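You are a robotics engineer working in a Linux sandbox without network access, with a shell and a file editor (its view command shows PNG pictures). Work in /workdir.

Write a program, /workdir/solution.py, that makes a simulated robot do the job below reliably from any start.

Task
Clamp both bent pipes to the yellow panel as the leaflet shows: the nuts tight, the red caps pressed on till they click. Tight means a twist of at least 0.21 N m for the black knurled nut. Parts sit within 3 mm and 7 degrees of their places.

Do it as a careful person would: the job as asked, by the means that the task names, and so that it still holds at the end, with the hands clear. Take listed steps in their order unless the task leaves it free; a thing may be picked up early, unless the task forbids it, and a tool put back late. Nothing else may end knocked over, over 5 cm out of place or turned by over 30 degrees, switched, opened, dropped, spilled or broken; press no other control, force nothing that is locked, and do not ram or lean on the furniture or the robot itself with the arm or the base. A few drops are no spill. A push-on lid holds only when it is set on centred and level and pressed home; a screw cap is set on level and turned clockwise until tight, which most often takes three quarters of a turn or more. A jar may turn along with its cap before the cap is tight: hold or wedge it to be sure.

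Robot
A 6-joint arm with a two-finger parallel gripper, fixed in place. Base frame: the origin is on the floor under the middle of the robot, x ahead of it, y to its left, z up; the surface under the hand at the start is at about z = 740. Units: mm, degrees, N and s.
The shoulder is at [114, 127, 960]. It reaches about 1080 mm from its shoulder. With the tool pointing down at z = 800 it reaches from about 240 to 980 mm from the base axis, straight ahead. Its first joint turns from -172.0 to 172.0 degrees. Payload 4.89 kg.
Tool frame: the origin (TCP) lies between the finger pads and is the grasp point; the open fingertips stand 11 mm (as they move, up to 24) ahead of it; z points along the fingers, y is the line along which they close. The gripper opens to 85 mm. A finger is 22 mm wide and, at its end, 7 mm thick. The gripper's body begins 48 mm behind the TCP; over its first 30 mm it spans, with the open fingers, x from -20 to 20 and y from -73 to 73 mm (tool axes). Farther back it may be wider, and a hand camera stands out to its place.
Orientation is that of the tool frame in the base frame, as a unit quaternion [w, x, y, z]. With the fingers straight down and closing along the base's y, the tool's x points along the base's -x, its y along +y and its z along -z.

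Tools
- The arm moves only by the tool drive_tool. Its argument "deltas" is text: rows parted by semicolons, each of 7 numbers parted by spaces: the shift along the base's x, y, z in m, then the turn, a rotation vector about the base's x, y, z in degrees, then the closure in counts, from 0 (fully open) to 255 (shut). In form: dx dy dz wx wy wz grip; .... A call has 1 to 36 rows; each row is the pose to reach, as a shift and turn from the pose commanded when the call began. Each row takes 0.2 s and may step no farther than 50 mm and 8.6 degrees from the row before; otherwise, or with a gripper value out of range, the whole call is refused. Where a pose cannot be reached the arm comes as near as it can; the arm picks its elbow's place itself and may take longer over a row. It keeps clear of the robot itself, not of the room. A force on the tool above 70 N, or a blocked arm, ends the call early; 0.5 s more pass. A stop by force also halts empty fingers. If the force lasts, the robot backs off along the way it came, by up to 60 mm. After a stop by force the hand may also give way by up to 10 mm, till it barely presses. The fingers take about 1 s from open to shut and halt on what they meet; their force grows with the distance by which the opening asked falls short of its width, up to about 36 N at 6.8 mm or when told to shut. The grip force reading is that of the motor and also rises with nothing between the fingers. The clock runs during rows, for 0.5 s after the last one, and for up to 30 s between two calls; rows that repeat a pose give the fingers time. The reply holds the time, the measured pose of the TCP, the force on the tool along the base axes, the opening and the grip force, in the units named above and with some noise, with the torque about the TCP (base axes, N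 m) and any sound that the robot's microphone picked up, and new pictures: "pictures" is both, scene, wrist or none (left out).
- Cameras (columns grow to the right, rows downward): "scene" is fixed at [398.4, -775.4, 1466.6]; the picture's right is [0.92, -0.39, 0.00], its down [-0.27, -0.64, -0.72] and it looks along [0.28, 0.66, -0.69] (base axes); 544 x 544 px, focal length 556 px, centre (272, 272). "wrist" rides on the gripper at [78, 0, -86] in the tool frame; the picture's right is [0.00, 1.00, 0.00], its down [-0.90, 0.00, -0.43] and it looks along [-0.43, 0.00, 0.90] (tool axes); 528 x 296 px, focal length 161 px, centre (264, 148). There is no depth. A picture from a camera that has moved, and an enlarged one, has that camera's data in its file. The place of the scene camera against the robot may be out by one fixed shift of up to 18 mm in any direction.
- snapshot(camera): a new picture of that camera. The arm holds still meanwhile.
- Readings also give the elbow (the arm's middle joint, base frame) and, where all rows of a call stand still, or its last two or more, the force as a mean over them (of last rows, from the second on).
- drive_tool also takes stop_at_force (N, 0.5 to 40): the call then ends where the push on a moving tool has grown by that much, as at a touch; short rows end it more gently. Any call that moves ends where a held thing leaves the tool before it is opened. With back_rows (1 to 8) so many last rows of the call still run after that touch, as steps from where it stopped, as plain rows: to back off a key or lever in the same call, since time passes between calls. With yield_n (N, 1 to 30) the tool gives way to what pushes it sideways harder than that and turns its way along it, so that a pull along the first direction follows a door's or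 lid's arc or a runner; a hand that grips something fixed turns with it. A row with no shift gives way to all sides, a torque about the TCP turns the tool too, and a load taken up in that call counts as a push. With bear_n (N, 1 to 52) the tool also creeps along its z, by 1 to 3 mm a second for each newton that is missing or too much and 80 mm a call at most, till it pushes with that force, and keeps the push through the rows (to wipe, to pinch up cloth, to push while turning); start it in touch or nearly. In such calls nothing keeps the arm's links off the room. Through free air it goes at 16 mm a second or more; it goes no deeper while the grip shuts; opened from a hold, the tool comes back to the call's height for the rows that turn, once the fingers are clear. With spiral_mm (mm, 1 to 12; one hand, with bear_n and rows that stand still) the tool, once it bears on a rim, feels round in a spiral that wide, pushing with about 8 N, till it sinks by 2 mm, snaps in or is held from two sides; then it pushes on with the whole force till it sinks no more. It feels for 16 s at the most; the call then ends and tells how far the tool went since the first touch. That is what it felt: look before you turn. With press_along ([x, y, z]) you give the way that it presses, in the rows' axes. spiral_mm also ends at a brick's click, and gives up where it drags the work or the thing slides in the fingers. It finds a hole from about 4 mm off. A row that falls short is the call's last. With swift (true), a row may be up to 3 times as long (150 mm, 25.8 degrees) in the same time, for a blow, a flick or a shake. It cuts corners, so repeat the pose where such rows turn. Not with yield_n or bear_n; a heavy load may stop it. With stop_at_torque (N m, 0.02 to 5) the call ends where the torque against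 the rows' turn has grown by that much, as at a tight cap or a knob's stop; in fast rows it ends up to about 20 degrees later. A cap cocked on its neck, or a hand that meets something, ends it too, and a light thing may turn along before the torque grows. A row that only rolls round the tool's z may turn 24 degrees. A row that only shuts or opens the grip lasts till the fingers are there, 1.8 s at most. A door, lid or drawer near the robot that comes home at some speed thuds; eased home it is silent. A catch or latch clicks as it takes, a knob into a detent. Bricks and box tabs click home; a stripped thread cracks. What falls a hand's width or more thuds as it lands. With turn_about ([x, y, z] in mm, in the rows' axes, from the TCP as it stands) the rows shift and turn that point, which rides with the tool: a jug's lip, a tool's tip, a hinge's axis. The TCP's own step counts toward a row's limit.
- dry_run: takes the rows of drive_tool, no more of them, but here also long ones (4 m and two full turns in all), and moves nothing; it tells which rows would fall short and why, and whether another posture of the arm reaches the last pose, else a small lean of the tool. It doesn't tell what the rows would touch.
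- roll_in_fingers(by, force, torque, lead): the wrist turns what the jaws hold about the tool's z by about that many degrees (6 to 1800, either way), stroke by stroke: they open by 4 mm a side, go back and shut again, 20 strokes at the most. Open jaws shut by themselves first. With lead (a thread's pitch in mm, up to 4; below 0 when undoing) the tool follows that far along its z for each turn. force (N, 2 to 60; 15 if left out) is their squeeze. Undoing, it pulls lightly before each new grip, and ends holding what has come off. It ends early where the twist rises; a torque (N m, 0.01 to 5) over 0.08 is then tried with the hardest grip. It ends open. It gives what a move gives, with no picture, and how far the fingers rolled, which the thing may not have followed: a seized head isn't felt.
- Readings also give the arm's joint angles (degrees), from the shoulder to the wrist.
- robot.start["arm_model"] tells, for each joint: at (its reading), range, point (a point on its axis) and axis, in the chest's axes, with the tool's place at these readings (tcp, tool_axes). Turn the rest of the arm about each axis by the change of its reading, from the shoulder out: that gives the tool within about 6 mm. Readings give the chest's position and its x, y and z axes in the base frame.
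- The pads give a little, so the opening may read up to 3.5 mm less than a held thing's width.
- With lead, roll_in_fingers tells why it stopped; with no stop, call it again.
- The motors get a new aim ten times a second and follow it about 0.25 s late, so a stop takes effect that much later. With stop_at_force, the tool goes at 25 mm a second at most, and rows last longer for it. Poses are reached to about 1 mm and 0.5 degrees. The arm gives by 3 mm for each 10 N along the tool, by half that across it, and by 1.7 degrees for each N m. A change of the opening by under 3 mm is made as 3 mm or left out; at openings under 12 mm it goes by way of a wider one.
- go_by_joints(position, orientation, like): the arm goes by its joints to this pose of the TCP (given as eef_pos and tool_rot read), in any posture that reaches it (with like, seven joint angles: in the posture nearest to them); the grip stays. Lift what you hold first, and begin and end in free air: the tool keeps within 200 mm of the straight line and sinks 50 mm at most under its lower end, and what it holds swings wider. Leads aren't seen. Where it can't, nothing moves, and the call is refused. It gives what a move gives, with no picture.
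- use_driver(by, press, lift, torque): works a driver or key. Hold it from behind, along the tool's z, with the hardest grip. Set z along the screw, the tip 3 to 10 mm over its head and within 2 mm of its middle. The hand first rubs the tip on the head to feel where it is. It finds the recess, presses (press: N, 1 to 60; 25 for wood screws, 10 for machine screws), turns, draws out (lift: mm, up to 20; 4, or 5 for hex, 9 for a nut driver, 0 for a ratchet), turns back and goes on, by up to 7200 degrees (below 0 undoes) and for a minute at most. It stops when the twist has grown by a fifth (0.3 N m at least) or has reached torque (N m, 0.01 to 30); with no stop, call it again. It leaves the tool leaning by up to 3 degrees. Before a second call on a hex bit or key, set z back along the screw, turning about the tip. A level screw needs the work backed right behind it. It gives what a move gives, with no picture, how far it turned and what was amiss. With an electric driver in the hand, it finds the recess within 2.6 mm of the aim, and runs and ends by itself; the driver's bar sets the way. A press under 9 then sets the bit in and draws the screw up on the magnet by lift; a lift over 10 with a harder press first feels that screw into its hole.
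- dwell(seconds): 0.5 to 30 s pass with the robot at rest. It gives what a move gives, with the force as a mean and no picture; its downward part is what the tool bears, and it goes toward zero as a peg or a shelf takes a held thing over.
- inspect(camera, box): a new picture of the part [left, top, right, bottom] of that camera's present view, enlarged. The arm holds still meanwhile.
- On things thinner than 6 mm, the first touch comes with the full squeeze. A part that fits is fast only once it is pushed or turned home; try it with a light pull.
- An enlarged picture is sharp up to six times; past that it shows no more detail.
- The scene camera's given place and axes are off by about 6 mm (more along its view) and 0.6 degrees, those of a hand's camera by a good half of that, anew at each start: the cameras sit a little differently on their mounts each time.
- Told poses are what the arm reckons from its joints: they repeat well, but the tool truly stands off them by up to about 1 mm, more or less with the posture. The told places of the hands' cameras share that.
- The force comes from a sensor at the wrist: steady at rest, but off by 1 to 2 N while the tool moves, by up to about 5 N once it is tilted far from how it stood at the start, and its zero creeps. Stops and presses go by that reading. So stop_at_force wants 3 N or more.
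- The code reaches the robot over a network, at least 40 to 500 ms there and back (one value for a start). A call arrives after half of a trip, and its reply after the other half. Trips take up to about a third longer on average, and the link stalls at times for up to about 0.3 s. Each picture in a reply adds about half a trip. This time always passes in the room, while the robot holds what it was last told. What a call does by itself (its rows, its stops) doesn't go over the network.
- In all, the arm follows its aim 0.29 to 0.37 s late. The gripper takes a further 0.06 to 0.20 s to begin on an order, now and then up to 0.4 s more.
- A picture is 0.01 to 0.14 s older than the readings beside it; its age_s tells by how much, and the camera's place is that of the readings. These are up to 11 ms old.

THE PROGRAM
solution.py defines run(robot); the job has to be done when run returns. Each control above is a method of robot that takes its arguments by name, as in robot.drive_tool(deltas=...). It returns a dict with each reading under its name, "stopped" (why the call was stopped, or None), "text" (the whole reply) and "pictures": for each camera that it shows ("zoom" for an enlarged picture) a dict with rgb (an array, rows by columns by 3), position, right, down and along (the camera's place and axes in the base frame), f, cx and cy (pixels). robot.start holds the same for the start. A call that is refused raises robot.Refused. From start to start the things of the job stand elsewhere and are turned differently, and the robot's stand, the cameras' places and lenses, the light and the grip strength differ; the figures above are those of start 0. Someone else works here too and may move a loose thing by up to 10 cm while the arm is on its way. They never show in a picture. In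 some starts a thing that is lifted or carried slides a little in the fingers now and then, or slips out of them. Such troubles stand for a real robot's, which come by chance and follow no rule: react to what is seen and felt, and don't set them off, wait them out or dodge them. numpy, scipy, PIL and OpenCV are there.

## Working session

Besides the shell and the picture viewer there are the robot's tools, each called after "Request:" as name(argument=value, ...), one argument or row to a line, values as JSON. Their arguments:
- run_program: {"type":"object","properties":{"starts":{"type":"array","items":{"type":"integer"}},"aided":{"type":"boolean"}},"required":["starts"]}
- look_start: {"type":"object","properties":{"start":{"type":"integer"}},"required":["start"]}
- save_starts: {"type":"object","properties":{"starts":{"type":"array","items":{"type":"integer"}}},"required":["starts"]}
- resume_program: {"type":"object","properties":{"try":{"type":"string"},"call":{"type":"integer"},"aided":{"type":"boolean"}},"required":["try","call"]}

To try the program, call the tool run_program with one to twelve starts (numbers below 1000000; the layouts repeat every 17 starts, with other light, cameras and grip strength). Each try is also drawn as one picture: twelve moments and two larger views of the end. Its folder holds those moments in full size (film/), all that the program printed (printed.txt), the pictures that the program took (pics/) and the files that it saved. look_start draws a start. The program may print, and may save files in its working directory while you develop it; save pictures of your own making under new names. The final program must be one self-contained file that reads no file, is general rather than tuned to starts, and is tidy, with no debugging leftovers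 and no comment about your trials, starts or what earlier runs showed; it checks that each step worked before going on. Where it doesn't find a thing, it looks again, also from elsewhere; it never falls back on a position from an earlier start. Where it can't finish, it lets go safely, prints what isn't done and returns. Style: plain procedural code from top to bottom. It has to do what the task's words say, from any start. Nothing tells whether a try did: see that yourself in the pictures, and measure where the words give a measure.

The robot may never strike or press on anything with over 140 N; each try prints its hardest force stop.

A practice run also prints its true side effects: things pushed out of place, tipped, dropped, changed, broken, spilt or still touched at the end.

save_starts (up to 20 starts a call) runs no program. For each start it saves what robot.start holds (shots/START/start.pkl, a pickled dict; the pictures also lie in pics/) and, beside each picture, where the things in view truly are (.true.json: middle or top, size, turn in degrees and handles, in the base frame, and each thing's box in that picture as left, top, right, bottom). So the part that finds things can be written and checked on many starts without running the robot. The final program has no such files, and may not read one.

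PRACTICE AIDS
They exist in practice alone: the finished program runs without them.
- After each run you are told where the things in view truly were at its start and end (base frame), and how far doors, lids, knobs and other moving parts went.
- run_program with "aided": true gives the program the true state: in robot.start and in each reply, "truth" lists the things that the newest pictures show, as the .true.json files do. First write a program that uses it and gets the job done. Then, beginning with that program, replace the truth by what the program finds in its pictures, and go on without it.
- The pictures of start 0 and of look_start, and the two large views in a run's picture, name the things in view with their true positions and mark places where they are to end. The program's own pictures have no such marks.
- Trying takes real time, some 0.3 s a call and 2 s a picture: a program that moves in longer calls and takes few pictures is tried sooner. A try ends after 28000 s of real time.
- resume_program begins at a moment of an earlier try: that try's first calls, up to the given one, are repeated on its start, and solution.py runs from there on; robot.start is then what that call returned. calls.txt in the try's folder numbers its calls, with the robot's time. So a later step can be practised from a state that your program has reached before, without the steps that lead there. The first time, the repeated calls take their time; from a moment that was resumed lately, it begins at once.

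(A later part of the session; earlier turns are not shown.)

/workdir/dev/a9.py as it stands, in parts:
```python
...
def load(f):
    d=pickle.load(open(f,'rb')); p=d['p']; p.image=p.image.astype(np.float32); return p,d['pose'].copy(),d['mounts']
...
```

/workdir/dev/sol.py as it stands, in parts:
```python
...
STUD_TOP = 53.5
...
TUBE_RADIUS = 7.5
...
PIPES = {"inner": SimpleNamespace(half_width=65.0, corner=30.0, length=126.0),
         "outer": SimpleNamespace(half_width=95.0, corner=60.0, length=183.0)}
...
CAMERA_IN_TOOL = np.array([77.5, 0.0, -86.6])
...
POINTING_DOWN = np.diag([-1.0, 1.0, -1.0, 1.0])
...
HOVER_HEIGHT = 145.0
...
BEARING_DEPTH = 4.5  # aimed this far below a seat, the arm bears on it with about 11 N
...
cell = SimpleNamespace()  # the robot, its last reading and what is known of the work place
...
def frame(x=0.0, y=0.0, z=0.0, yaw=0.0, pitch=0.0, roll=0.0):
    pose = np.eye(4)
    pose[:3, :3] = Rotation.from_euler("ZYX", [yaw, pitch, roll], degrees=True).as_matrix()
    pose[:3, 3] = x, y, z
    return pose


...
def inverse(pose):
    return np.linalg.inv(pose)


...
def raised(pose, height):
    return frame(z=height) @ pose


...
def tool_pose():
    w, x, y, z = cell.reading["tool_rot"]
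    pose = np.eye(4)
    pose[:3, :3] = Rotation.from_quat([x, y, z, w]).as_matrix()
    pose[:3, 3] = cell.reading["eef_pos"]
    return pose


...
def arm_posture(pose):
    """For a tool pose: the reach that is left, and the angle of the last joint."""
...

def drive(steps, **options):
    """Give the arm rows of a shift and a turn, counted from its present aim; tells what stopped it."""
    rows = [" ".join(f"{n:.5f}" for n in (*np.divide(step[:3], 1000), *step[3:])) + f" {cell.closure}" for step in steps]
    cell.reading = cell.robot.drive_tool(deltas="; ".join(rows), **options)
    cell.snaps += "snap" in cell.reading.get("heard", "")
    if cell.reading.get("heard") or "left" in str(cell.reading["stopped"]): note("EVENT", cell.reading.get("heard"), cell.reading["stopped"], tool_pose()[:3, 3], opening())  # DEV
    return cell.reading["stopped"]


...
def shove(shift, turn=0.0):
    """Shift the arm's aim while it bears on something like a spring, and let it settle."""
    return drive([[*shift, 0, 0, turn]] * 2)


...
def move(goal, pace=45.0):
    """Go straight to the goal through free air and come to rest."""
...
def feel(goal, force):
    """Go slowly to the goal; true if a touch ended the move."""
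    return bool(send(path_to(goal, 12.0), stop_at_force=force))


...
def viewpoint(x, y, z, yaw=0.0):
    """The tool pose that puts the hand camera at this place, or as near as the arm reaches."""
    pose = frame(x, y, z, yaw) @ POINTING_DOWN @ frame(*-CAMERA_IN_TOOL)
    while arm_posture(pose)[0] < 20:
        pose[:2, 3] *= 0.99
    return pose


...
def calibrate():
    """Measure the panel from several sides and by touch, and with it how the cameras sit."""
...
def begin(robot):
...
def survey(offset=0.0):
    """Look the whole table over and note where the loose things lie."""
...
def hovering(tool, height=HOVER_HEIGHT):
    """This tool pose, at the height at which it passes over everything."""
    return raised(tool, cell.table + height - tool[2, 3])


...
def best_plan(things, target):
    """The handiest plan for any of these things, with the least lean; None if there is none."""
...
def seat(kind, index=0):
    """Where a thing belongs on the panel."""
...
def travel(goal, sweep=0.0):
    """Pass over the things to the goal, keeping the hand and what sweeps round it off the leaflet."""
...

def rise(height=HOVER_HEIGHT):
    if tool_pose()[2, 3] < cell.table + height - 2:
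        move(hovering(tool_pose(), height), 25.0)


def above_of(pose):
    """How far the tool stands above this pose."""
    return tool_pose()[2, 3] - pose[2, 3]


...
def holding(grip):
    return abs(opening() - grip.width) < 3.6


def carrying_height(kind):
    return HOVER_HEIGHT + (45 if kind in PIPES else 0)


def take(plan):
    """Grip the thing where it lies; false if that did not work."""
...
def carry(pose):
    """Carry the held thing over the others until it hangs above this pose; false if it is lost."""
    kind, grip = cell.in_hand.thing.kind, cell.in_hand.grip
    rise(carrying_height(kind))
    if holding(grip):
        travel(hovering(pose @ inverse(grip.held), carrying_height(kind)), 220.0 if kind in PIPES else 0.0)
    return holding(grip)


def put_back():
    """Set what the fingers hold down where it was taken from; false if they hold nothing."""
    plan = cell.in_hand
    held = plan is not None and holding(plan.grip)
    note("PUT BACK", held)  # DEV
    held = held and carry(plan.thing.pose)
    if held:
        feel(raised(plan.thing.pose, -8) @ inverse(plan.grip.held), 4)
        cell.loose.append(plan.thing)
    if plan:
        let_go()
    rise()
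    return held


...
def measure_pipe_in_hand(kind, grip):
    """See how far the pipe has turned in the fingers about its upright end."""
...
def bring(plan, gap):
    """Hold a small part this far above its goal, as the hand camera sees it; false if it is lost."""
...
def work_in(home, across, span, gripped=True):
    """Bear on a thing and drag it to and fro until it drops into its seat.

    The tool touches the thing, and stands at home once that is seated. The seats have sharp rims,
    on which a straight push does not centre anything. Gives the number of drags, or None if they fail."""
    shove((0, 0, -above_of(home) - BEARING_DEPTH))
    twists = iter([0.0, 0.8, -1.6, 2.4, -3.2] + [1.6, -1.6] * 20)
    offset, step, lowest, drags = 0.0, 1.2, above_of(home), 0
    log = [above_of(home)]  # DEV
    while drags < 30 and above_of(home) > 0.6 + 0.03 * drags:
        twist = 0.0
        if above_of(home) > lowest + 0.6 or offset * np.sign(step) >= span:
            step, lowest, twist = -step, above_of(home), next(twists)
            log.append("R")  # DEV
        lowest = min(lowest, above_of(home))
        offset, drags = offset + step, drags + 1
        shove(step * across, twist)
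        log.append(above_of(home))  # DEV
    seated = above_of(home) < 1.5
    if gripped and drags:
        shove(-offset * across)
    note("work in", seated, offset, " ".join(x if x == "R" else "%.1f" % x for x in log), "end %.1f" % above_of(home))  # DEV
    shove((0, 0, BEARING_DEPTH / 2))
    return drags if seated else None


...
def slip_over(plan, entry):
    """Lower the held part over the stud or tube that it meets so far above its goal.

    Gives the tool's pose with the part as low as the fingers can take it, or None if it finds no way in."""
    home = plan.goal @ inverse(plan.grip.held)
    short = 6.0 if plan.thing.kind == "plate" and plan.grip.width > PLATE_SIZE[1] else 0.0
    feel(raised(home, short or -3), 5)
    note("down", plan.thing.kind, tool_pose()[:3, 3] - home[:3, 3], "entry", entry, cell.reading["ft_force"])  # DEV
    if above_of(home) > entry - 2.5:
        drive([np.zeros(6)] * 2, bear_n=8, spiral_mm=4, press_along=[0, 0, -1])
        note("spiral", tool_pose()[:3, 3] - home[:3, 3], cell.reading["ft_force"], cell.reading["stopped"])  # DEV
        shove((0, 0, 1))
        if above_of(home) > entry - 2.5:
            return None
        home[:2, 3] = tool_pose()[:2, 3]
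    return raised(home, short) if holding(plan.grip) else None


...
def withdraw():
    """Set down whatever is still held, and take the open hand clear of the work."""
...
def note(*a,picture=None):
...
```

View /workdir/pics/t.png

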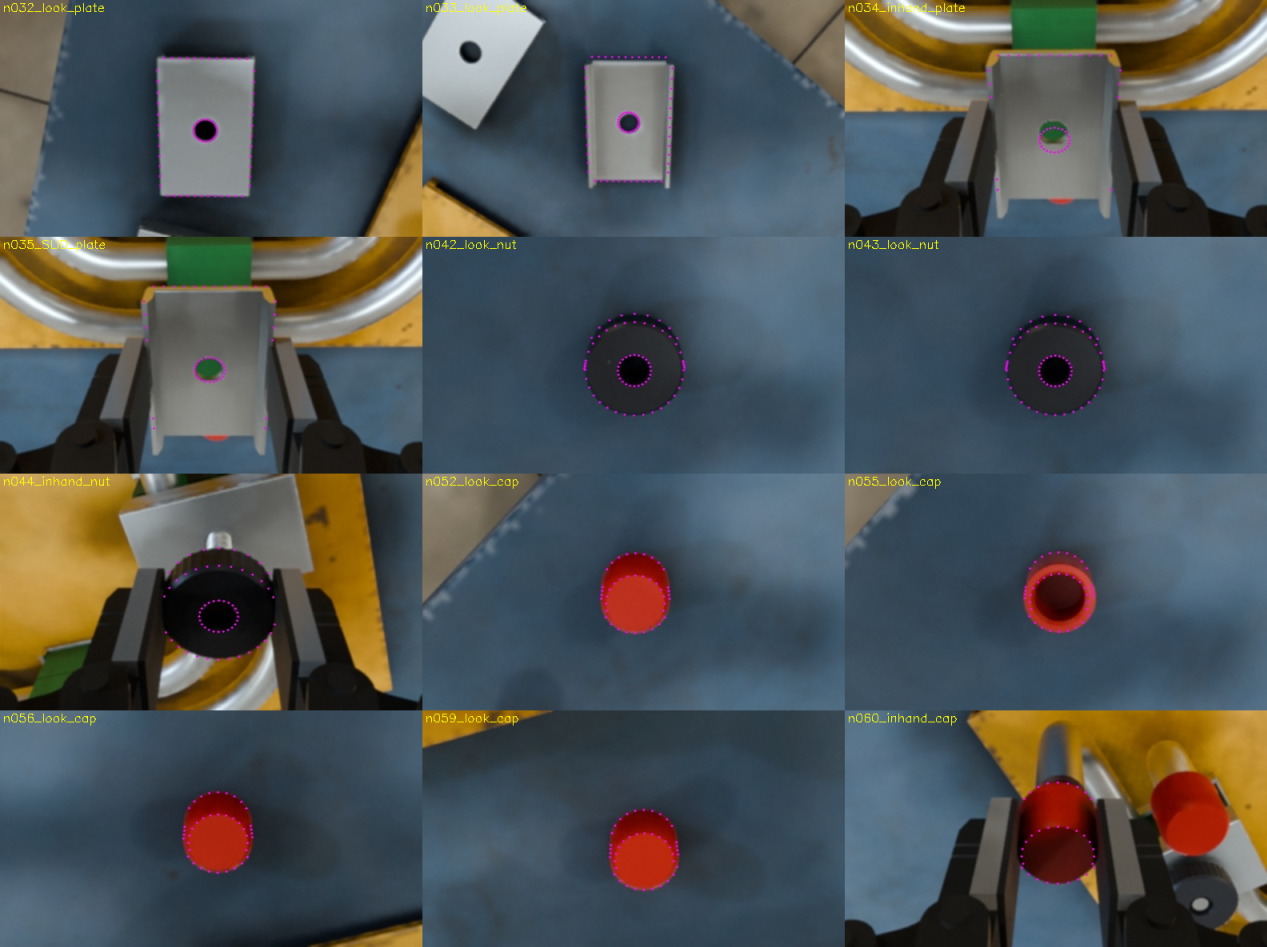

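```bash
cd /workdir && cut -c1-260 runs/043_start41/printed.txt | sed -n 1,22p; grep -v "drive_tool$\|inspect$\|snapshot$" runs/043_start41/calls.txt | head -20; ls runs/043_start41/film; python3 -c "
import json
d=json.load(open('shots/0/pics/000_scene.true.json'))
print(json.dumps(d)[:2500])"
```

```text
  52.6 found ['cap', 'cap', 'cap', 'cap', 'inner', 'lower', 'lower', 'lower', 'nut', 'nut', 'nut', 'outer', 'plate', 'plate', 'plate', 'upper', 'upper', 'upper'] [718.68 -77.54 751.44] 0.02 
== STEP 20 lower 2 t=52.6
  66.4 look lower 0.84 1.00 [-0.11 -0.5 ] [n001]
  75.0 gripped lower 30.00 lean 0.00 0.00 11.90 [-0.6, 0.6, 0.1] [563.62 225.93 769.78] 
  76.8 FETCH FAILED lower 3 True 
 113.5 look lower 0.82 1.00 [-0.05 -0.23] [n002]
 122.5 gripped lower 30.00 lean 0.00 30.10 22.40 [-0.4, 0.7, 0.1] [521.54 298.22 769.78] 
 130.7 in hand lower 1.00 [0.25 0.99 0.01] [ 0.05 -0.62 -0.12] 30.10 [n003]
 136.3 down lower [-0.32  0.28 -0.41] entry 50.50 [0.5, 0.7, 0.7] 
 137.6 work in True 0.00 -0.6 end -0.6 
 152.2 excess lower 2 -0.57 
== STEP 19 lower 0 t=152.2
 160.2 look lower 0.85 1.00 [-0.45 -0.75] [n004]
 169.2 gripped lower 56.00 lean 0.00 56.10 22.20 [0.5, 0.8, -0.1] [622.61 306.67 764.01] 
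 176.8 in hand lower 0.84 [0.23 0.38 0.05] [ 0.04 -0.01 -0.12] 56.10 [n005]
 182.2 down lower [-0.18  0.34  2.35] entry 50.50 [0.3, 0.9, 0.0] 
 183.5 work in True 0.00 -0.4 end -0.4 
 198.4 excess lower 0 -0.27 
== STEP 18 lower 1 t=198.4
 206.1 look lower 0.84 1.00 [-0.44  0.19] [n006]
 215.1 gripped lower 56.00 lean 0.00 56.10 22.80 [-0.1, 0.6, 0.1] [689.15 357.34 764.01] 
 223.7 in hand lower 0.90 [ 0.27  0.14 -0.03] [ 0.02 -0.23  0.04] 56.10 [n007]
493 984.7 s roll_in_fingers
497 1058.2 s roll_in_fingers
501 1082.5 s roll_in_fingers
570 1262.8 s roll_in_fingers
573 1330.4 s roll_in_fingers
576 1361.2 s roll_in_fingers
645 1541.9 s roll_in_fingers
648 1612.5 s roll_in_fingers
651 1646.1 s roll_in_fingers
00_0s.png
01_53s.png
02_106s.png
03_169s.png
04_266s.png
05_421s.png
06_640s.png
07_791s.png
08_1058s.png
09_1330s.png
10_1698s.png
11_2019s.pngTraceback (most recent call last):
  File "<string>", line 3, in <module>
    d=json.load(open('shots/0/pics/000_scene.true.json'))
                ~~~~^^^^^^^^^^^^^^^^^^^^^^^^^^^^^^^^^^^^
FileNotFoundError: [Errno 2] No such file or directory: 'shots/0/pics/000_scene.true.json'
```

View /workdir/runs/043_start41/film.png

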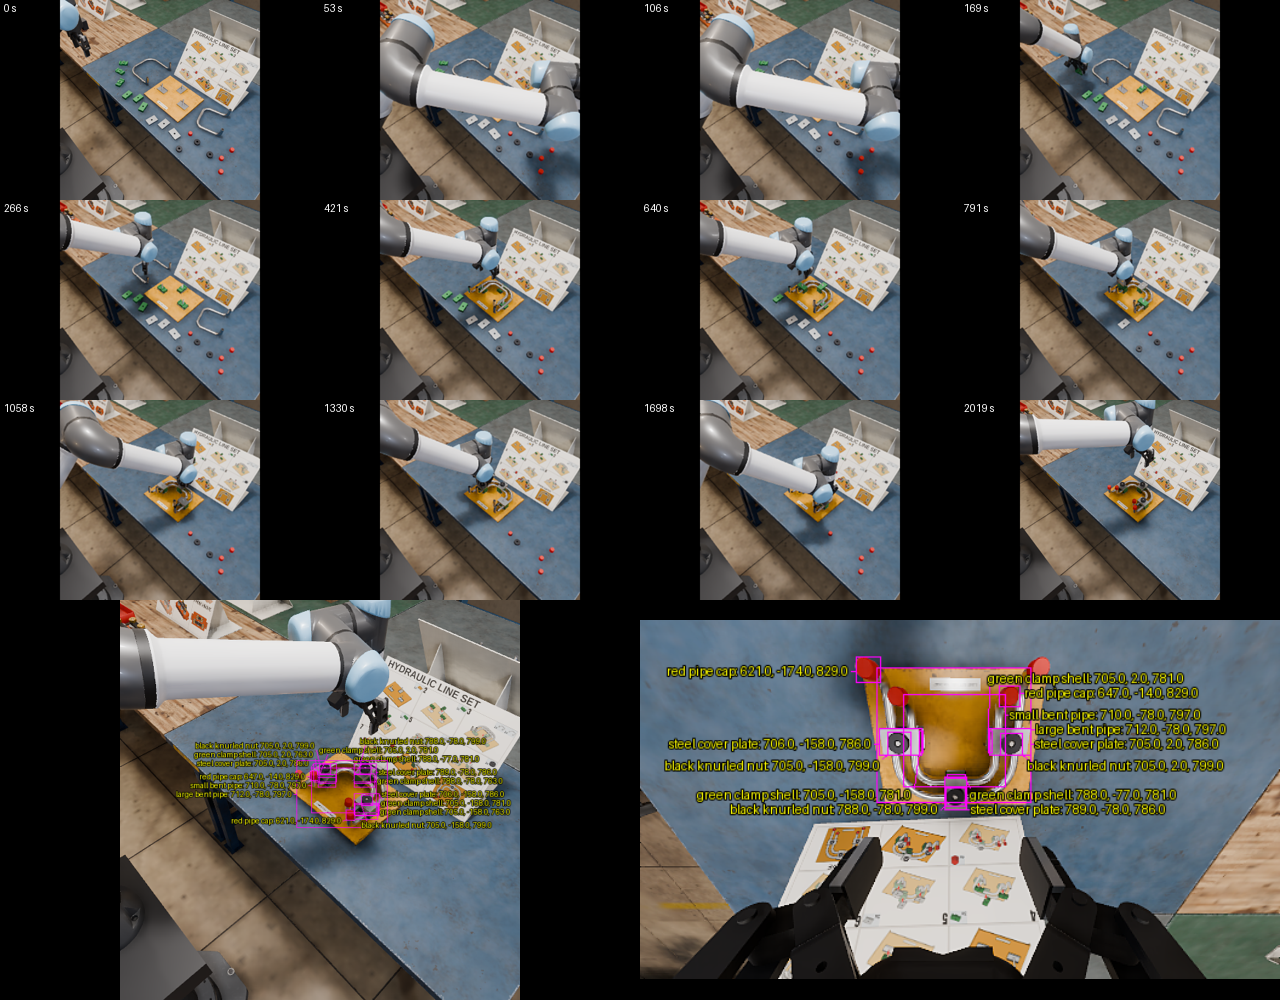

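```bash
cd /workdir && ls shots/0 shots/0/pics 2>/dev/null | head; f=$(find shots/0 -name '*scene*.true.json' | head -1); python3 - "$f" <<'EOF'
import json,sys
d=json.load(open(sys.argv[1]))
for t in (d if isinstance(d,list) else d.get('things',d)): print(json.dumps(t)[:420])
EOF
ls dev; nproc; free -g | head -2
```

```text
shots/0:
pics
start.pkl

shots/0/pics:
000_scene.json
000_scene.png
000_wrist.json
000_wrist.png
__pycache__
a1.py
a10.py
a2.py
a3.py
a4.py
a5.py
a6.py
a7.py
a8.py
a9.py
build.py
dbg.py
e1.pkl
e2.pkl
fit.py
h.pkl
h2.pkl
head.py
mont.py
mv.py
notes.py
nv.py
off.py
p1.pkl
pm.py
sol.py
sv
t1.py
t10.py
t11.py
t12.py
t13.py
t2.py
t3.py
t4.py
t5.py
t6.py
t7.py
t8.py
t9.py
top.py
2
               total        used        free      shared  buff/cache   available
Mem:               3           0           3           0           0           3Traceback (most recent call last):
  File "<stdin>", line 2, in <module>
FileNotFoundError: [Errno 2] No such file or directory: ''
```

```bash
cd /workdir && python3 - <<'EOF'
def sub(f,a,b):
    s=open(f).read(); assert s.count(a)==1,(f,a,s.count(a)); open(f,'w').write(s.replace(a,b))
sub('src/a_base.py','''    if cell.reading.get("heard") or "left" in str(cell.reading["stopped"]): note(''','''    if cell.reading.get("heard") or "left" in str(cell.reading["stopped"]) or (cell.reading["stopped"] and not options): note(''')
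sub('src/a_base.py','''def drive(steps''','''def pulled_in(pose):
    """This tool pose, drawn towards the robot as far as it takes for the arm to reach it."""
    pose = pose.copy()
    while arm_posture(pose)[0] < 20:
        pose[:2, 3] *= 0.99
    return pose


def drive(steps''')
sub('src/b_panel.py','''    pose = frame(x, y, z, yaw) @ POINTING_DOWN @ frame(*-CAMERA_IN_TOOL)
    while arm_posture(pose)[0] < 20:
        pose[:2, 3] *= 0.99
    return pose
''','''    return pulled_in(frame(x, y, z, yaw) @ POINTING_DOWN @ frame(*-CAMERA_IN_TOOL))
''')
sub('src/e_hand.py','''def rise(height=HOVER_HEIGHT):
    if tool_pose()[2, 3] < cell.table + height - 2:
        move(hovering(tool_pose(), height), 25.0)
''','''def rise(height=HOVER_HEIGHT):
    """Go straight up until the hand passes over everything, and on to this height."""
    if tool_pose()[2, 3] < cell.table + HOVER_HEIGHT - 2:
        move(hovering(tool_pose()), 25.0)
    if tool_pose()[2, 3] < cell.table + height - 2:
        move(pulled_in(hovering(tool_pose(), height)), 25.0)
''')
sub('src/e_hand.py','''        travel(hovering(pose @ inverse(grip.held), carrying_height(kind)), 220.0 if kind in PIPES else 0.0)
''','''        travel(pulled_in(hovering(pose @ inverse(grip.held), carrying_height(kind))), 220.0 if kind in PIPES else 0.0)
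''')
sub('src/e_hand.py','''    if held:
        feel(raised(plan.thing.pose, -8) @ inverse(plan.grip.held), 4)
''','''    if held:
        move(hovering(plan.thing.pose @ inverse(plan.grip.held)))
        feel(raised(plan.thing.pose, -8) @ inverse(plan.grip.held), 4)
''')
sub('src/f_fit.py','''    shove((0, 0, -above_of(home) - BEARING_DEPTH))
''','''    shove((0, 0, -min(above_of(home), TUBE_RADIUS) - BEARING_DEPTH))
''')
sub('src/f_fit.py','''    feel(raised(home, short or -3), 5)
    note("down", plan.thing.kind, tool_pose()[:3, 3] - home[:3, 3], "entry", entry, cell.reading["ft_force"])  # DEV
''','''    for force in (5, 6, 8):
        feel(raised(home, short or -3), force)
        note("down", plan.thing.kind, tool_pose()[:3, 3] - home[:3, 3], "entry", entry, cell.reading["ft_force"])  # DEV
        if not 9 < above_of(home) < entry - 2.5:
            break
''')
EOF
python3 dev/build.py && cat dev/sol.py > solution.py && cat >> solution.py <<'EOF'

_look=look_down_on; _pics=[]
def look_down_on(*a):
    p=_look(*a); _pics.append(p); return p
def save(name,**k):
    for p in _pics: p.image=np.clip(p.image+.5,0,255).astype(np.uint8)
    pickle.dump(dict(pics=list(_pics),panel=cell.panel,table=cell.table,mounts=cell.mounts,**k),open(name,'wb')); _pics.clear()
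def run(robot):
    begin(robot); print('truth',robot.start.get('truth'))
    calibrate(); survey(); save('sv_00.pkl')
    order=['outer','plate','inner','upper','cap','outer','nut','inner','lower','plate','cap','nut']*5
    events=0
    for n,kind in enumerate(order):
        if n>=11 and not events: break
        if n>=44: break
        try:
            things=[t for t in cell.loose if t.kind==kind and not getattr(t,'bad',0)]
            plan=best_plan(things,seat(kind,n%3))
            if plan is None: print('no plan',kind); continue
            if not take(plan): survey(); _pics.clear(); continue
            t0=cell.reading['t']; print('LIFT',n,kind,t0)
            if kind in PIPES:
                if carry(plan.goal):
                    move(raised(plan.goal, 55) @ inverse(plan.grip.held), 20.0); h=plan.grip.held; measure_pipe_in_hand(kind,plan.grip); plan.grip.held=h
            else:
                h=plan.grip.held; bring(plan,cell.panel[2,3]+STUD_TOP+6-plan.goal[2,3] if kind!='cap' else 18); plan.grip.held=h
            print(' there',cell.reading['t']-t0,holding(plan.grip))
            if not put_back():
                events+=1; print('DROP',n,kind); survey(); save('sv_%02d.pkl'%(n+1),kind=kind)
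                print(sorted((t.kind,round(t.clarity,2)) for t in cell.loose))
        except Failed as e:
            print('failed',e); withdraw(); survey(); _pics.clear()
    print('events',events,'in',n)
EOF
```

```text
(no output)
```

Request:
run_program(
  starts=[43,44,45,46,47,48,49,50],
)

```text
start 43: the program ran to its end; ended at 2009 s after 1065 calls; force stops 0; side effects: none; picture: runs/044_start43/film.png
truly, at the start (base frame, mm): 
truly, at the end (base frame, mm): 
5.20 32.80 [-0.1, -0.1, -0.2] [761.69 169.24 798.02] 
LIFT 36 outer 1645.0
1657.8 in hand outer 0.62 1.15 [ 1.39 -0.25 -0.83] [0.61 1.67 1.16] [n099]
 there 12.799999999999955 True
1657.8 PUT BACK True 
1682.8 look plate 0.92 0.93 [-0.11 -0.3 ] [n100]
1690.7 gripped plate 36.00 lean 0.00 36.00 32.90 [0.6, -0.5, -0.1] [ 648.56 -283.89  765.2 ] 
LIFT 37 plate 1690.7
1696.4 in hand plate 0.98 [-0.29 -0.15  0.02] [ 0.01 -0.31 -0.04] 36.00 [n101]
 there 7.099999999999909 True
1697.8 PUT BACK True 
1717.3 mouth 0.98 [ 0.76 -0.38  0.  ] [n102]
1725.2 mouth 1.00 [0.4  2.19 0.  ] [n103]
1733.7 mouth 1.00 [-0.1   0.18  0.  ] [n104]
1741.3 gripped inner 15.00 lean 0.00 14.90 32.80 [0.2, -0.9, 0.2] [ 758.33 -402.21  802.02] 
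LIFT 38 inner 1741.3
1753.5 in hand inner 0.79 1.74 [ 0.9  -0.   -0.38] [0.2  0.65 1.74] [n105]
 there 12.200000000000045 True
1753.5 PUT BACK True 
1779.2 look upper 0.83 1.00 [0.25 0.41] [n106]
1786.4 gripped upper 30.00 lean 0.00 30.00 32.50 [0.1, -0.5, -0.1] [554.43 129.83 772.78] 
LIFT 39 upper 1786.4
1793.7 in hand upper 0.80 [-0.15  0.42  0.05] [-0.04 -0.96  0.06] 30.00 [n107]
 there 8.699999999999818 True
1795.1 PUT BACK True 
1817.7 look cap 0.87 0.95 [-0.06 -0.36] [n108]
1825.6 gripped cap 20.70 lean 0.00 20.80 18.70 [0.3, -0.4, -0.2] [ 574.   -456.07  769.35] 
LIFT 40 cap 1825.6
1832.1 in hand cap 0.76 [-0.21 -0.9   0.01] [-0.    0.36 -0.  ] 20.80 [n109]
 there 7.900000000000091 True
1833.5 PUT BACK True 
1856.1 mouth 1.00 [ 0.15 -0.41  0.  ] [n110]
1863.6 mouth 1.00 [-2.33  2.94  0.  ] [n111]
1869.4 mouth 1.00 [0.43 0.15 0.  ] [n112]
1876.5 gripped outer 15.00 lean 0.00 15.20 32.90 [0.2, -0.5, 0.0] [761.67 168.73 798.02] 
LIFT 41 outer 1876.5
1889.4 in hand outer 0.71 1.55 [ 0.67 -0.12 -0.73] [1.23 0.92 1.56] [n113]
 there 12.900000000000091 True
1889.4 PUT BACK True 
1916.2 look nut 0.77 0.90 [-0.39  0.59] [n114]
1923.4 gripped nut 30.00 lean 0.00 30.00 32.60 [0.3, -0.3, 0.2] [ 622.01 -509.18  768.28] 
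LIFT 42 nut 1923.4
1931.4 in hand nut 0.72 [ 0.38 -0.5   0.02] [ 0.    1.52 -0.  ] 30.00 [n115]
 there 9.399999999999864 True
1932.8 PUT BACK True 
1954.5 mouth 1.00 [-0.02 -0.63  0.  ] [n116]
1962.3 mouth 1.00 [-0.37  0.81  0.  ] [n117]
1970.8 mouth 1.00 [-0.01 -0.01  0.  ] [n118]
1978.0 gripped inner 15.00 lean 0.00 14.90 32.70 [-0.2, -0.8, -0.5] [ 758.14 -402.85  802.02] 
LIFT 43 inner 1978.0
1990.3 in hand inner 0.74 1.80 [ 0.44  0.13 -1.39] [0.32 0.67 1.8 ] [n119]
 there 12.299999999999955 True
1990.3 PUT BACK True 
events 2 in 44

start 44: the program ran to its end; ended at 600 s after 279 calls; force stops 1, the hardest at 70 N; side effects: none; picture: runs/044_start44/film.png
truly, at the start (base frame, mm): 
truly, at the end (base frame, mm): 
0.5, -0.6, 0.6] [ 673.32 -295.85  801.73] 
LIFT 2 inner 186.2
 198.5 in hand inner 0.86 -0.58 [ 1.07  0.14 -0.95] [-0.7   0.33 -0.58] [n010]
 there 12.300000000000011 True
 198.5 PUT BACK True 
 224.4 look upper 0.83 1.00 [0.34 0.06] [n011]
 233.8 gripped upper 56.00 lean 0.00 56.00 43.00 [0.4, 0.0, 0.8] [533.17  18.46 763.73] 
LIFT 3 upper 233.8
 241.6 in hand upper 0.92 [0.33 0.   0.06] [0.01 0.2  0.01] 56.00 [n012]
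 there 9.899999999999977 True
 243.7 PUT BACK True 
 266.8 look cap 0.87 1.00 [0.01 0.4 ] [n013]
 276.1 gripped cap 20.70 lean 0.00 20.80 20.70 [0.0, 0.2, 0.9] [ 545.31 -452.12  769.07] 
LIFT 4 cap 276.1
 284.1 in hand cap 1.00 [-0.42 -0.1   0.02] [0.01 0.55 0.  ] 20.80 [n014]
 there 10.0 True
 286.1 PUT BACK True 
 313.1 mouth 1.00 [ 2.16 -1.07  0.  ] [n015]
 318.6 mouth 1.00 [0.23 0.73 0.  ] [n016]
 324.0 mouth 1.00 [-0.17 -0.07  0.  ] [n017]
 332.7 gripped outer 15.00 lean 0.00 15.20 44.10 [-0.1, -0.3, 1.2] [668.8  431.22 797.73] 
LIFT 5 outer 332.7
 346.6 in hand outer 0.75 -1.80 [ 1.13  0.22 -0.36] [-1.17  0.55 -1.8 ] [n018]
 there 13.900000000000034 True
 346.6 PUT BACK True 
 378.0 look nut 0.79 0.90 [-0.5   0.25] [n019]
 386.7 gripped nut 30.00 lean 0.00 30.10 43.30 [-0.1, 0.1, 1.4] [ 815.04 -374.68  768.  ] 
LIFT 6 nut 386.7
 395.2 in hand nut 0.79 [-0.22  0.26 -0.01] [0.01 0.8  0.  ] 30.10 [n020]
 there 10.699999999999989 True
 397.4 PUT BACK True 
 419.6 mouth 1.00 [-0.65 -0.82  0.  ] [n021]
 423.5 mouth 1.00 [ 0.49 -0.47  0.  ] [n022]
 427.3 mouth 1.00 [-0.43 -0.09  0.  ] [n023]
 436.2 gripped inner 15.00 lean 0.00 14.70 43.10 [-0.5, 0.2, 1.3] [ 673.82 -296.36  801.73] 
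LIFT 7 inner 436.2
 448.6 in hand inner 0.95 -0.95 [ 0.84  0.12 -1.75] [-0.78  0.3  -0.95] [n024]
 there 12.400000000000034 True
 448.6 PUT BACK True 
 478.1 look lower 0.81 1.00 [ 0.21 -0.3 ] [n025]
 486.9 gripped lower 30.00 lean 0.00 30.10 43.70 [0.1, -0.1, 0.9] [527.31 499.44 770.5 ] 
LIFT 8 lower 486.9
 495.6 in hand lower 0.81 [0.36 0.13 0.05] [ 0.02 -0.78 -0.03] 30.10 [n026]
 there 10.900000000000034 True
 497.8 PUT BACK True 
 521.8 look plate 0.92 1.00 [-0.05  0.43] [n027]
 530.9 gripped plate 36.00 lean 0.00 0.00 32.20 [-0.4, 0.0, 0.6] [559.76 -59.5  764.92] 
 563.9 look cap 0.87 1.00 [ 0.03 -0.05] [n028]
 573.3 gripped cap 20.70 lean 0.00 20.80 20.90 [-0.2, -0.3, 0.3] [ 545.2  -452.33  769.07] 
LIFT 10 cap 573.3
 581.1 in hand cap 1.00 [ 0.16 -0.17  0.02] [ 0.02  0.61 -0.  ] 20.80 [n029]
 there 9.900000000000091 True
 583.2 PUT BACK True 
events 0 in 11

start 45: the program ran to its end; ended at 2016 s after 1003 calls; force stops 0; side effects: none; picture: runs/044_start45/film.png
truly, at the start (base frame, mm): 
truly, at the end (base frame, mm): 
716.7
1723.1 in hand plate 0.79 [-0.17 -0.    0.  ] [ 0.05  0.58 -0.07] 36.10 [n087]
 there 8.299999999999955 True
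1725.0 PUT BACK True 
1745.3 mouth 1.00 [-0.42 -0.17  0.  ] [n088]
1749.6 mouth 1.00 [ 0.22 -0.4   0.  ] [n089]
1754.9 mouth 1.00 [0.6  0.38 0.  ] [n090]
1762.8 gripped inner 15.00 lean 0.00 14.70 20.70 [0.1, 0.9, 0.7] [ 790.11 -458.    801.13] 
LIFT 38 inner 1762.8
1774.7 in hand inner 0.82 -0.61 [ 0.45  0.05 -0.39] [-0.13  0.66 -0.6 ] [n091]
 there 11.900000000000091 True
1774.7 PUT BACK True 
1799.7 look upper 0.82 0.99 [0.31 1.  ] [n092]
1808.3 gripped upper 56.00 lean 0.00 56.10 20.80 [-0.3, 0.6, 1.0] [634.14 -88.31 763.13] 
LIFT 39 upper 1808.3
1815.3 in hand upper 0.97 [ 0.16  0.14 -0.04] [ 0.   -0.24  0.02] 56.10 [n093]
 there 8.799999999999955 True
1817.1 PUT BACK True 
1838.2 look cap 0.88 0.98 [-0.16  0.36] [n094]
1847.1 gripped cap 20.70 lean 0.00 20.90 20.20 [0.2, 0.1, 1.3] [ 646.76 -462.58  768.47] 
LIFT 40 cap 1847.1
1853.8 in hand cap 1.00 [0.06 0.74 0.01] [ 0.04  0.73 -0.  ] 20.90 [n095]
 there 8.600000000000136 True
1855.7 PUT BACK True 
1878.6 mouth 1.00 [-0.06  0.13  0.  ] [n096]
1882.4 mouth 1.00 [-0.25 -0.68  0.  ] [n097]
failed the arm does not reach its goal
1891.1 PUT BACK False 
1924.4 look nut 0.73 0.89 [-0.09  0.67] [n098]
1932.4 gripped nut 30.00 lean 0.00 29.30 19.90 [-0.5, 0.7, 0.6] [ 733.09 -575.96  767.4 ] 
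LIFT 42 nut 1932.4
1934.1 EVENT None stopped in row 6: the held thing left the tool; the commanded pose is now the measured one [ 733.1 -575.6  877.6] 0.00 
 there 3.199999999999818 False
1935.6 PUT BACK False 
DROP 42 nut
[('cap', np.float32(0.62)), ('cap', np.float32(0.71)), ('cap', np.float32(0.73)), ('cap', np.float32(0.75)), ('inner', np.float32(0.98)), ('lower', np.float32(0.79)), ('lower', np.float32(0.79)), ('lower', np.float32(0.81)), ('nut', np.float32(0.69)), ('nut', np.float32(0.7)), ('nut', np.float32(0.81)), ('outer', np.float32(0.98)), ('plate', np.float32(0.78)), ('plate', np.float32(0.87)), ('plate', np.float32(0.87)), ('upper', np.float32(0.82)), ('upper', np.float32(0.83)), ('upper', np.float32(0.84))]
1967.2 mouth 1.00 [-0.1   0.05  0.  ] [n099]
1971.7 mouth 1.00 [ 0.32 -0.32  0.  ] [n100]
1976.9 mouth 1.00 [0.47 0.12 0.  ] [n101]
1984.8 gripped inner 15.00 lean 0.00 14.70 20.40 [-0.5, -0.1, 1.3] [ 789.99 -458.09  801.13] 
LIFT 43 inner 1984.8
1996.7 in hand inner 0.80 -0.75 [ 0.67  0.04 -0.21] [ 0.26  0.84 -0.74] [n102]
 there 11.900000000000091 True
1996.7 PUT BACK True 
events 3 in 44

start 46: the program ran to its end; ended at 2147 s after 1035 calls; force stops 0; side effects: none; picture: runs/044_start46/film.png
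truly, at the start (base frame, mm): 
truly, at the end (base frame, mm): 
 
LIFT 38 inner 1874.1
1887.5 in hand inner 0.83 -2.00 [ 0.07 -0.   -0.89] [-0.96 -0.09 -2.  ] [n100]
 there 13.400000000000091 True
1887.5 PUT BACK True 
1914.6 look upper 0.80 1.00 [0.33 0.2 ] [n101]
1923.4 gripped upper 56.00 lean 0.00 55.90 21.30 [0.9, 0.4, 1.8] [670.72   9.19 763.83] 
LIFT 39 upper 1923.4
1930.9 in hand upper 0.92 [0.53 0.08 0.06] [ 0.01  0.05 -0.03] 55.90 [n102]
 there 9.299999999999955 True
1932.7 PUT BACK True 
1955.3 look cap 0.86 1.00 [-0.1  -0.33] [n103]
1964.1 gripped cap 20.70 lean 0.00 20.40 21.90 [0.7, 0.6, 1.3] [ 664.06 -393.98  769.17] 
LIFT 40 cap 1964.1
1970.9 in hand cap 0.97 [-0.12 -0.51  0.  ] [-0.03  0.6   0.  ] 20.40 [n104]
 there 8.600000000000136 True
1972.7 PUT BACK True 
1984.1 EVENT None stopped in row 11: the held thing left the tool; the commanded pose is now the measured one [ 663.8 -394.   780.8] 16.10 
1994.3 mouth 1.00 [1.6 2.3 0. ] [n105]
1998.0 mouth 1.00 [4.87 2.96 0.  ] [n106]
2006.2 mouth 1.00 [-0.02 -0.02  0.  ] [n107]
2014.2 gripped outer 15.00 lean 32.00 15.10 21.70 [1.6, 1.8, 1.3] [1048.31  148.28  800.  ] 
LIFT 41 outer 2014.2
2032.4 in hand outer 0.70 2.14 [-0.51  0.04 -0.5 ] [-1.22  2.69  2.1 ] [n108]
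 there 18.200000000000045 True
2032.4 PUT BACK True 
2066.8 look nut 0.75 0.86 [-0.14  0.02] [n109]
2075.0 gripped nut 30.00 lean 0.00 29.50 21.70 [1.4, 0.9, 3.9] [ 772.65 -299.52  768.1 ] 
LIFT 42 nut 2075.0
2082.3 in hand nut 0.80 [-0.02  0.42 -0.01] [-0.01  0.43  0.  ] 29.50 [n110]
 there 9.099999999999909 True
2084.1 PUT BACK True 
2106.3 mouth 1.00 [ 0.76 -2.66  0.  ] [n111]
2109.3 mouth 1.00 [ 0.78 -0.64  0.  ] [n112]
2113.8 mouth 1.00 [-0.09  0.03  0.  ] [n113]
2121.8 gripped inner 15.00 lean 0.00 14.80 22.20 [0.7, -0.2, 2.0] [ 913.78 -246.64  801.83] 
LIFT 43 inner 2121.8
2123.8 EVENT None stopped in row 6: the held thing left the tool; the commanded pose is now the measured one [ 914.1 -245.5  885.9] 0.00 
 there 3.699999999999818 False
2125.5 PUT BACK False 
DROP 43 inner
[('cap', np.float32(0.73)), ('cap', np.float32(0.73)), ('cap', np.float32(0.74)), ('cap', np.float32(0.76)), ('inner', np.float32(0.98)), ('lower', np.float32(0.78)), ('lower', np.float32(0.78)), ('lower', np.float32(0.82)), ('lower', np.float32(0.84)), ('nut', np.float32(0.68)), ('nut', np.float32(0.73)), ('nut', np.float32(0.74)), ('outer', np.float32(0.98)), ('plate', np.float32(0.84)), ('plate', np.float32(0.87)), ('plate', np.float32(0.89)), ('upper', np.float32(0.82)), ('upper', np.float32(0.83))]
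events 6 in 44

start 47: the program ran to its end; ended at 2112 s after 1006 calls; force stops 0; side effects: none; picture: runs/044_start47/film.png
truly, at the start (base frame, mm): 
truly, at the end (base frame, mm): 
 nut 0.77 [-0.48 -0.03 -0.01] [-0.01 -0.61 -0.  ] 30.00 [n092]
 there 8.900000000000091 True
1721.7 PUT BACK True 
1743.7 mouth 1.00 [1.01 0.21 0.  ] [n093]
1748.8 mouth 0.31 [4.61 9.36 0.  ] [n094]
1756.0 mouth 0.44 [3.7  9.44 0.  ] [n095]
1786.6 look plate 0.92 1.00 [-0.49 -0.4 ] [n096]
1794.6 gripped plate 36.00 lean 0.00 36.00 22.40 [0.1, 0.7, -0.3] [ 623.23 -267.08  764.91] 
LIFT 37 plate 1794.6
1801.9 in hand plate 0.82 [ 0.46 -0.27  0.02] [-0.01  0.6  -0.04] 36.00 [n097]
 there 9.100000000000136 True
1803.7 PUT BACK True 
1826.0 mouth 1.00 [-0.21 -0.88  0.  ] [n098]
1830.4 mouth 1.00 [2.59 0.48 0.  ] [n099]
1836.5 mouth 1.00 [-0.68 -0.23  0.  ] [n100]
1844.5 gripped inner 15.00 lean 24.00 14.80 21.40 [0.7, 0.5, 0.1] [ 860.   -555.18  804.11] 
LIFT 38 inner 1844.5
1858.0 in hand inner 0.61 0.84 [ 0.4  -0.31  2.41] [ 3.77 -1.47  0.79] [n101]
 there 13.5 True
1858.0 PUT BACK True 
1883.4 look upper 0.80 1.00 [ 0.08 -0.02] [n102]
1891.9 gripped upper 56.00 lean 0.00 56.00 21.20 [0.1, 0.6, 2.0] [ 653.26 -152.29  763.72] 
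LIFT 39 upper 1891.9
1899.7 in hand upper 1.00 [-0.63  0.06 -0.03] [ 0.03 -0.22 -0.03] 56.00 [n103]
 there 9.5 True
1901.4 PUT BACK True 
1923.8 look cap 0.86 0.95 [ 0.06 -0.47] [n104]
1932.5 gripped cap 20.70 lean 0.00 20.40 21.50 [1.0, 0.6, -0.8] [ 695.26 -533.62  769.06] 
LIFT 40 cap 1932.5
1939.1 in hand cap 0.97 [ 0.29  0.   -0.01] [-0.03  0.92  0.  ] 20.40 [n105]
 there 8.400000000000091 True
1940.9 PUT BACK True 
1963.8 mouth 1.00 [-0.17 -0.23  0.  ] [n106]
1968.9 mouth 1.00 [-0.54 -1.16  0.  ] [n107]
1975.3 mouth 1.00 [ 0.34 -0.21  0.  ] [n108]
1983.2 gripped outer 15.00 lean 0.00 15.20 22.00 [0.1, 0.8, -0.7] [744.85 147.06 797.72] 
LIFT 41 outer 1983.2
1995.5 in hand outer 0.57 -0.10 [-0.76 -0.13  0.95] [ 1.48  0.93 -0.08] [n109]
 there 12.299999999999955 True
1995.5 PUT BACK True 
2021.5 look nut 0.70 0.89 [0.41 0.61] [n110]
2029.4 gripped nut 30.00 lean 0.00 29.60 22.00 [1.1, 0.2, -0.7] [ 610.01 -358.32  767.99] 
LIFT 42 nut 2029.4
2036.6 in hand nut 0.78 [-0.11 -0.43 -0.03] [0.01 0.22 0.  ] 29.60 [n111]
 there 9.0 True
2038.4 PUT BACK True 
2060.5 mouth 1.00 [-0.06 -0.1   0.  ] [n112]
2064.8 mouth 1.00 [1.62 0.23 0.  ] [n113]
2071.0 mouth 1.00 [-0.9  -0.28  0.  ] [n114]
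2078.9 gripped inner 15.00 lean 24.00 14.80 20.70 [1.4, 0.5, 0.9] [ 860.32 -555.64  804.11] 
LIFT 43 inner 2078.9
2092.8 in hand inner 0.67 1.32 [-0.54 -0.26  0.52] [ 1.78 -0.97  1.3 ] [n115]
 there 13.900000000000091 True
2092.8 PUT BACK True 
events 4 in 44

start 48: the program ran to its end; ended at 564 s after 282 calls; force stops 0; side effects: none; picture: runs/044_start48/film.png
truly, at the start (base frame, mm): 
truly, at the end (base frame, mm): 
re 13.599999999999994 True
 186.4 PUT BACK True 
 213.5 look upper 0.79 1.00 [ 0.05 -0.44] [n011]
 221.8 gripped upper 56.00 lean 0.00 56.10 20.40 [0.6, -0.1, 0.4] [484.98 -30.49 763.9 ] 
LIFT 3 upper 221.8
 229.1 in hand upper 0.97 [-0.44 -0.5   0.03] [-0.01 -0.49  0.03] 56.10 [n012]
 there 8.899999999999977 True
 230.7 PUT BACK True 
 253.2 look cap 0.79 0.88 [ 0.16 -0.53] [n013]
 261.5 gripped cap 20.70 lean 0.00 20.50 20.10 [0.3, -0.5, 0.4] [ 604.78 -604.25  769.24] 
LIFT 4 cap 261.5
 268.5 in hand cap 0.94 [-0.66  0.66  0.03] [0.01 0.7  0.  ] 20.50 [n014]
 there 8.600000000000023 True
 270.1 PUT BACK True 
 293.8 mouth 1.00 [0.79 0.98 0.  ] [n015]
 299.0 mouth 1.00 [0.77 1.93 0.  ] [n016]
 305.4 mouth 1.00 [ 0.23 -0.08  0.  ] [n017]
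 312.9 gripped outer 15.00 lean 0.00 15.20 20.70 [0.1, -0.3, -0.3] [643.64 106.34 797.9 ] 
LIFT 5 outer 312.9
 325.1 in hand outer 0.77 -0.23 [ 0.96 -0.14  0.13] [ 0.7   0.86 -0.23] [n018]
 there 12.200000000000045 True
 325.1 PUT BACK True 
 351.4 look nut 0.73 0.89 [-0.24 -0.47] [n019]
 359.0 gripped nut 30.00 lean 0.00 30.10 21.00 [0.6, -0.4, 0.2] [ 654.17 -476.59  768.17] 
LIFT 6 nut 359.0
 366.3 in hand nut 0.71 [0.04 0.1  0.01] [ 0.   -0.04 -0.  ] 30.10 [n020]
 there 8.899999999999977 True
 367.9 PUT BACK True 
 390.0 mouth 1.00 [ 0.73 -0.56  0.  ] [n021]
 393.1 mouth 1.00 [ 1.   -1.03  0.  ] [n022]
 400.1 mouth 1.00 [ 0.07 -0.4   0.  ] [n023]
 407.6 gripped inner 15.00 lean 8.00 14.90 20.70 [-0.4, 0.5, 0.8] [ 721.89 -634.05  803.2 ] 
LIFT 7 inner 407.6
 421.1 in hand inner 0.80 2.35 [ 0.37  0.12 -0.55] [ 1.18 -0.3   2.34] [n024]
 there 13.5 True
 421.1 PUT BACK True 
 451.5 look lower 0.78 1.00 [ 0.19 -0.82] [n025]
 459.7 gripped lower 56.00 lean 0.00 56.10 20.50 [-0.3, 0.3, -0.1] [583.88 288.52 764.9 ] 
LIFT 8 lower 459.7
 467.9 in hand lower 0.97 [-0.43 -0.24  0.  ] [-0.   -0.9  -0.06] 56.10 [n026]
 there 9.800000000000011 True
 469.5 PUT BACK True 
 494.0 look plate 0.91 0.88 [ 0.03 -0.85] [n027]
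 501.7 gripped plate 36.00 lean 0.00 36.00 21.20 [0.3, 0.7, 0.1] [ 573.91 -417.29  765.09] 
LIFT 9 plate 501.7
 508.9 in hand plate 0.93 [-1.01 -0.39 -0.02] [-0.06 -0.6   0.1 ] 36.00 [n028]
 there 8.800000000000011 True
 510.5 PUT BACK True 
 531.2 look cap 0.79 0.95 [0.53 0.03] [n029]
 539.8 gripped cap 20.70 lean 0.00 20.50 20.40 [-0.7, 0.7, 0.3] [ 605.31 -604.22  769.24] 
LIFT 10 cap 539.8
 546.7 in hand cap 0.94 [-0.58 -0.04  0.02] [-0.02  0.66  0.  ] 20.50 [n030]
 there 8.5 True
 548.3 PUT BACK True 
events 0 in 11

start 49: the program ran to its end; ended at 668 s after 289 calls; force stops 0; side effects: none; picture: runs/044_start49/film.png
truly, at the start (base frame, mm): 
truly, at the end (base frame, mm): 

 232.7 PUT BACK True 
 261.6 look upper 0.82 1.00 [-0.04  0.25] [n011]
 271.2 gripped upper 30.00 lean 0.00 30.00 25.70 [0.3, -0.7, 1.4] [629.53  45.76 773.08] 
LIFT 3 upper 271.2
 279.0 in hand upper 1.00 [-0.59 -0.65  0.03] [ 0.02 -0.5  -0.01] 30.00 [n012]
 there 10.100000000000023 True
 281.3 PUT BACK True 
 305.2 look cap 0.85 0.93 [-0.14  0.3 ] [n013]
 314.9 gripped cap 20.70 lean 0.00 20.30 17.50 [0.3, -1.4, 1.3] [ 816.93 -374.71  769.65] 
LIFT 4 cap 314.9
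 322.0 in hand cap 0.88 [-0.4  -0.46  0.01] [-0.02  0.56 -0.  ] 20.30 [n014]
 there 9.5 True
 324.4 PUT BACK True 
 348.8 mouth 1.00 [-0.5   0.73  0.  ] [n015]
 357.9 mouth 1.00 [-2.7   1.06  0.  ] [n016]
 369.0 mouth 1.00 [0.66 0.02 0.  ] [n017]
 378.2 gripped outer 15.00 lean 0.00 15.20 25.50 [0.3, -1.5, 1.2] [901.75  61.38 798.32] 
LIFT 5 outer 378.2
 397.0 in hand outer 0.54 0.77 [ 1.44 -0.11 -0.73] [0.37 2.27 0.79] [n018]
 there 18.80000000000001 True
 397.0 PUT BACK True 
 437.2 look nut 0.73 0.89 [0.21 1.11] [n019]
 446.7 gripped nut 30.00 lean 0.00 29.60 25.50 [-0.1, -1.1, 1.5] [ 513.93 -630.29  768.58] 
LIFT 6 nut 446.7
 456.2 in hand nut 0.78 [-0.04 -0.25  0.01] [-0.01  1.02 -0.  ] 29.60 [n020]
 there 11.900000000000034 True
 458.6 PUT BACK True 
 483.0 mouth 1.00 [-1.7  -0.75  0.  ] [n021]
 487.3 mouth 1.00 [-0.78 -0.57  0.  ] [n022]
 491.8 mouth 1.00 [ 0.09 -0.23  0.  ] [n023]
 501.2 gripped inner 15.00 lean 0.00 14.80 26.20 [-0.2, -0.9, 1.7] [ 647.14 -506.09  802.32] 
LIFT 7 inner 501.2
 514.5 in hand inner 0.97 -0.79 [ 0.89  0.16 -0.8 ] [-0.5  -0.03 -0.79] [n024]
 there 13.300000000000011 True
 514.5 PUT BACK True 
 543.5 look lower 0.84 1.00 [ 0.09 -0.95] [n025]
 553.5 gripped lower 30.00 lean 0.00 30.00 26.30 [-0.2, -0.8, 2.1] [555.24 115.62 771.08] 
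LIFT 8 lower 553.5
 561.8 in hand lower 0.90 [ 0.08 -0.38  0.03] [-0.07 -0.38  0.2 ] 30.00 [n026]
 there 10.700000000000045 True
 564.2 PUT BACK True 
 589.1 look plate 0.93 0.99 [-0.6   0.41] [n027]
 599.5 gripped plate 36.00 lean 0.00 35.90 25.80 [-0.5, -1.3, 1.6] [ 517.46 -168.52  765.5 ] 
LIFT 9 plate 599.5
 607.0 in hand plate 0.87 [-0.42 -0.56  0.  ] [ 0.04 -0.43 -0.15] 35.90 [n028]
 there 9.799999999999955 True
 609.3 PUT BACK True 
 632.2 look cap 0.85 0.93 [-0.2  -0.81] [n029]
 641.8 gripped cap 20.70 lean 0.00 20.30 17.50 [-0.4, -1.0, 1.6] [ 816.73 -375.52  769.65] 
LIFT 10 cap 641.8
 648.9 in hand cap 1.00 [-0.88 -0.55 -0.  ] [-0.03  0.73 -0.  ] 20.30 [n030]
 there 9.400000000000091 True
 651.2 PUT BACK True 
events 0 in 11

start 50: the program ran to its end; ended at 531 s after 280 calls; force stops 0; side effects: none; picture: runs/044_start50/film.png
truly, at the start (base frame, mm): 
truly, at the end (base frame, mm): 
 [ 870.02 -395.08  802.6 ] 
LIFT 2 inner 167.9
 179.8 in hand inner 0.71 -0.25 [ 0.91  0.13 -0.06] [-0.08 -0.08 -0.25] [n010]
 there 11.900000000000006 True
 179.8 PUT BACK True 
 204.5 look upper 0.77 1.00 [0.52 0.81] [n011]
 212.4 gripped upper 56.00 lean 0.00 56.00 42.50 [0.3, -0.1, -0.2] [623.05  16.15 763.3 ] 
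LIFT 3 upper 212.4
 219.6 in hand upper 0.96 [-0.17 -0.66 -0.05] [ 0.03 -0.17 -0.02] 56.00 [n012]
 there 8.599999999999994 True
 221.0 PUT BACK True 
 242.3 look cap 0.86 0.98 [-0.03  0.52] [n013]
 249.6 gripped cap 20.70 lean 0.00 15.00 0.20 [0.5, 0.1, 0.0] [ 761.27 -516.1   768.64] 
 282.5 mouth 1.00 [ 0.68 -0.32  0.  ] [n014]
 288.4 mouth 1.00 [ 0.29 -1.23  0.  ] [n015]
 292.2 mouth 1.00 [-0.03 -0.47  0.  ] [n016]
 299.4 gripped outer 15.00 lean 0.00 15.00 42.80 [0.0, 0.1, -0.5] [766.43 348.9  797.3 ] 
LIFT 5 outer 299.4
 311.6 in hand outer 0.72 -3.41 [ 0.55 -0.01 -0.24] [-1.64  0.85 -3.42] [n017]
 there 12.200000000000045 True
 311.6 PUT BACK True 
 337.2 look nut 0.71 0.85 [-0.88 -0.5 ] [n018]
 344.6 gripped nut 30.00 lean 0.00 29.70 43.00 [0.7, 0.2, -0.1] [656.09 -57.49 767.57] 
LIFT 6 nut 344.6
 350.5 in hand nut 0.84 [-0.42  0.24 -0.02] [-0.01  0.03 -0.  ] 29.70 [n019]
 there 7.2999999999999545 True
 351.9 PUT BACK True 
 371.5 mouth 1.00 [ 1.05 -1.45  0.  ] [n020]
 374.0 mouth 1.00 [ 1.2  -1.29  0.  ] [n021]
 383.6 mouth 1.00 [-0.68  0.65  0.  ] [n022]
 390.9 gripped inner 15.00 lean 8.00 14.70 42.80 [0.5, 0.3, 0.1] [ 870.96 -395.8   802.6 ] 
LIFT 7 inner 390.9
 402.8 in hand inner 0.83 -0.53 [1.86 0.24 1.32] [-0.46 -0.35 -0.53] [n023]
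 there 11.900000000000034 True
 402.8 PUT BACK True 
 428.6 look lower 0.84 1.00 [-0.26 -0.6 ] [n024]
 435.9 gripped lower 30.00 lean 0.00 30.10 43.00 [0.3, 0.4, -0.2] [705.49 258.99 770.07] 
LIFT 8 lower 435.9
 442.9 in hand lower 1.00 [-0.84  0.24  0.01] [-0.03 -0.16  0.06] 30.10 [n025]
 there 8.400000000000034 True
 444.3 PUT BACK True 
 465.1 look plate 0.92 0.97 [ 0.06 -0.85] [n026]
 472.5 gripped plate 36.00 lean 0.00 36.00 41.30 [0.2, 0.0, -0.3] [ 675.88 -274.28  764.49] 
LIFT 9 plate 472.5
 479.4 in hand plate 0.91 [-0.68 -0.7  -0.02] [-0.01 -0.53 -0.1 ] 36.00 [n027]
 there 8.300000000000011 True
 480.8 PUT BACK True 
 500.6 look cap 0.86 1.00 [0.27 0.  ] [n028]
 508.4 gripped cap 20.70 lean 0.00 20.30 20.40 [0.1, 0.0, 0.2] [ 702.15 -497.36  768.64] 
LIFT 10 cap 508.4
 515.0 in hand cap 0.97 [-0.15 -0.4  -0.  ] [ 0.01  0.88 -0.  ] 20.30 [n029]
 there 8.0 True
 516.4 PUT BACK True 
events 0 in 11
```

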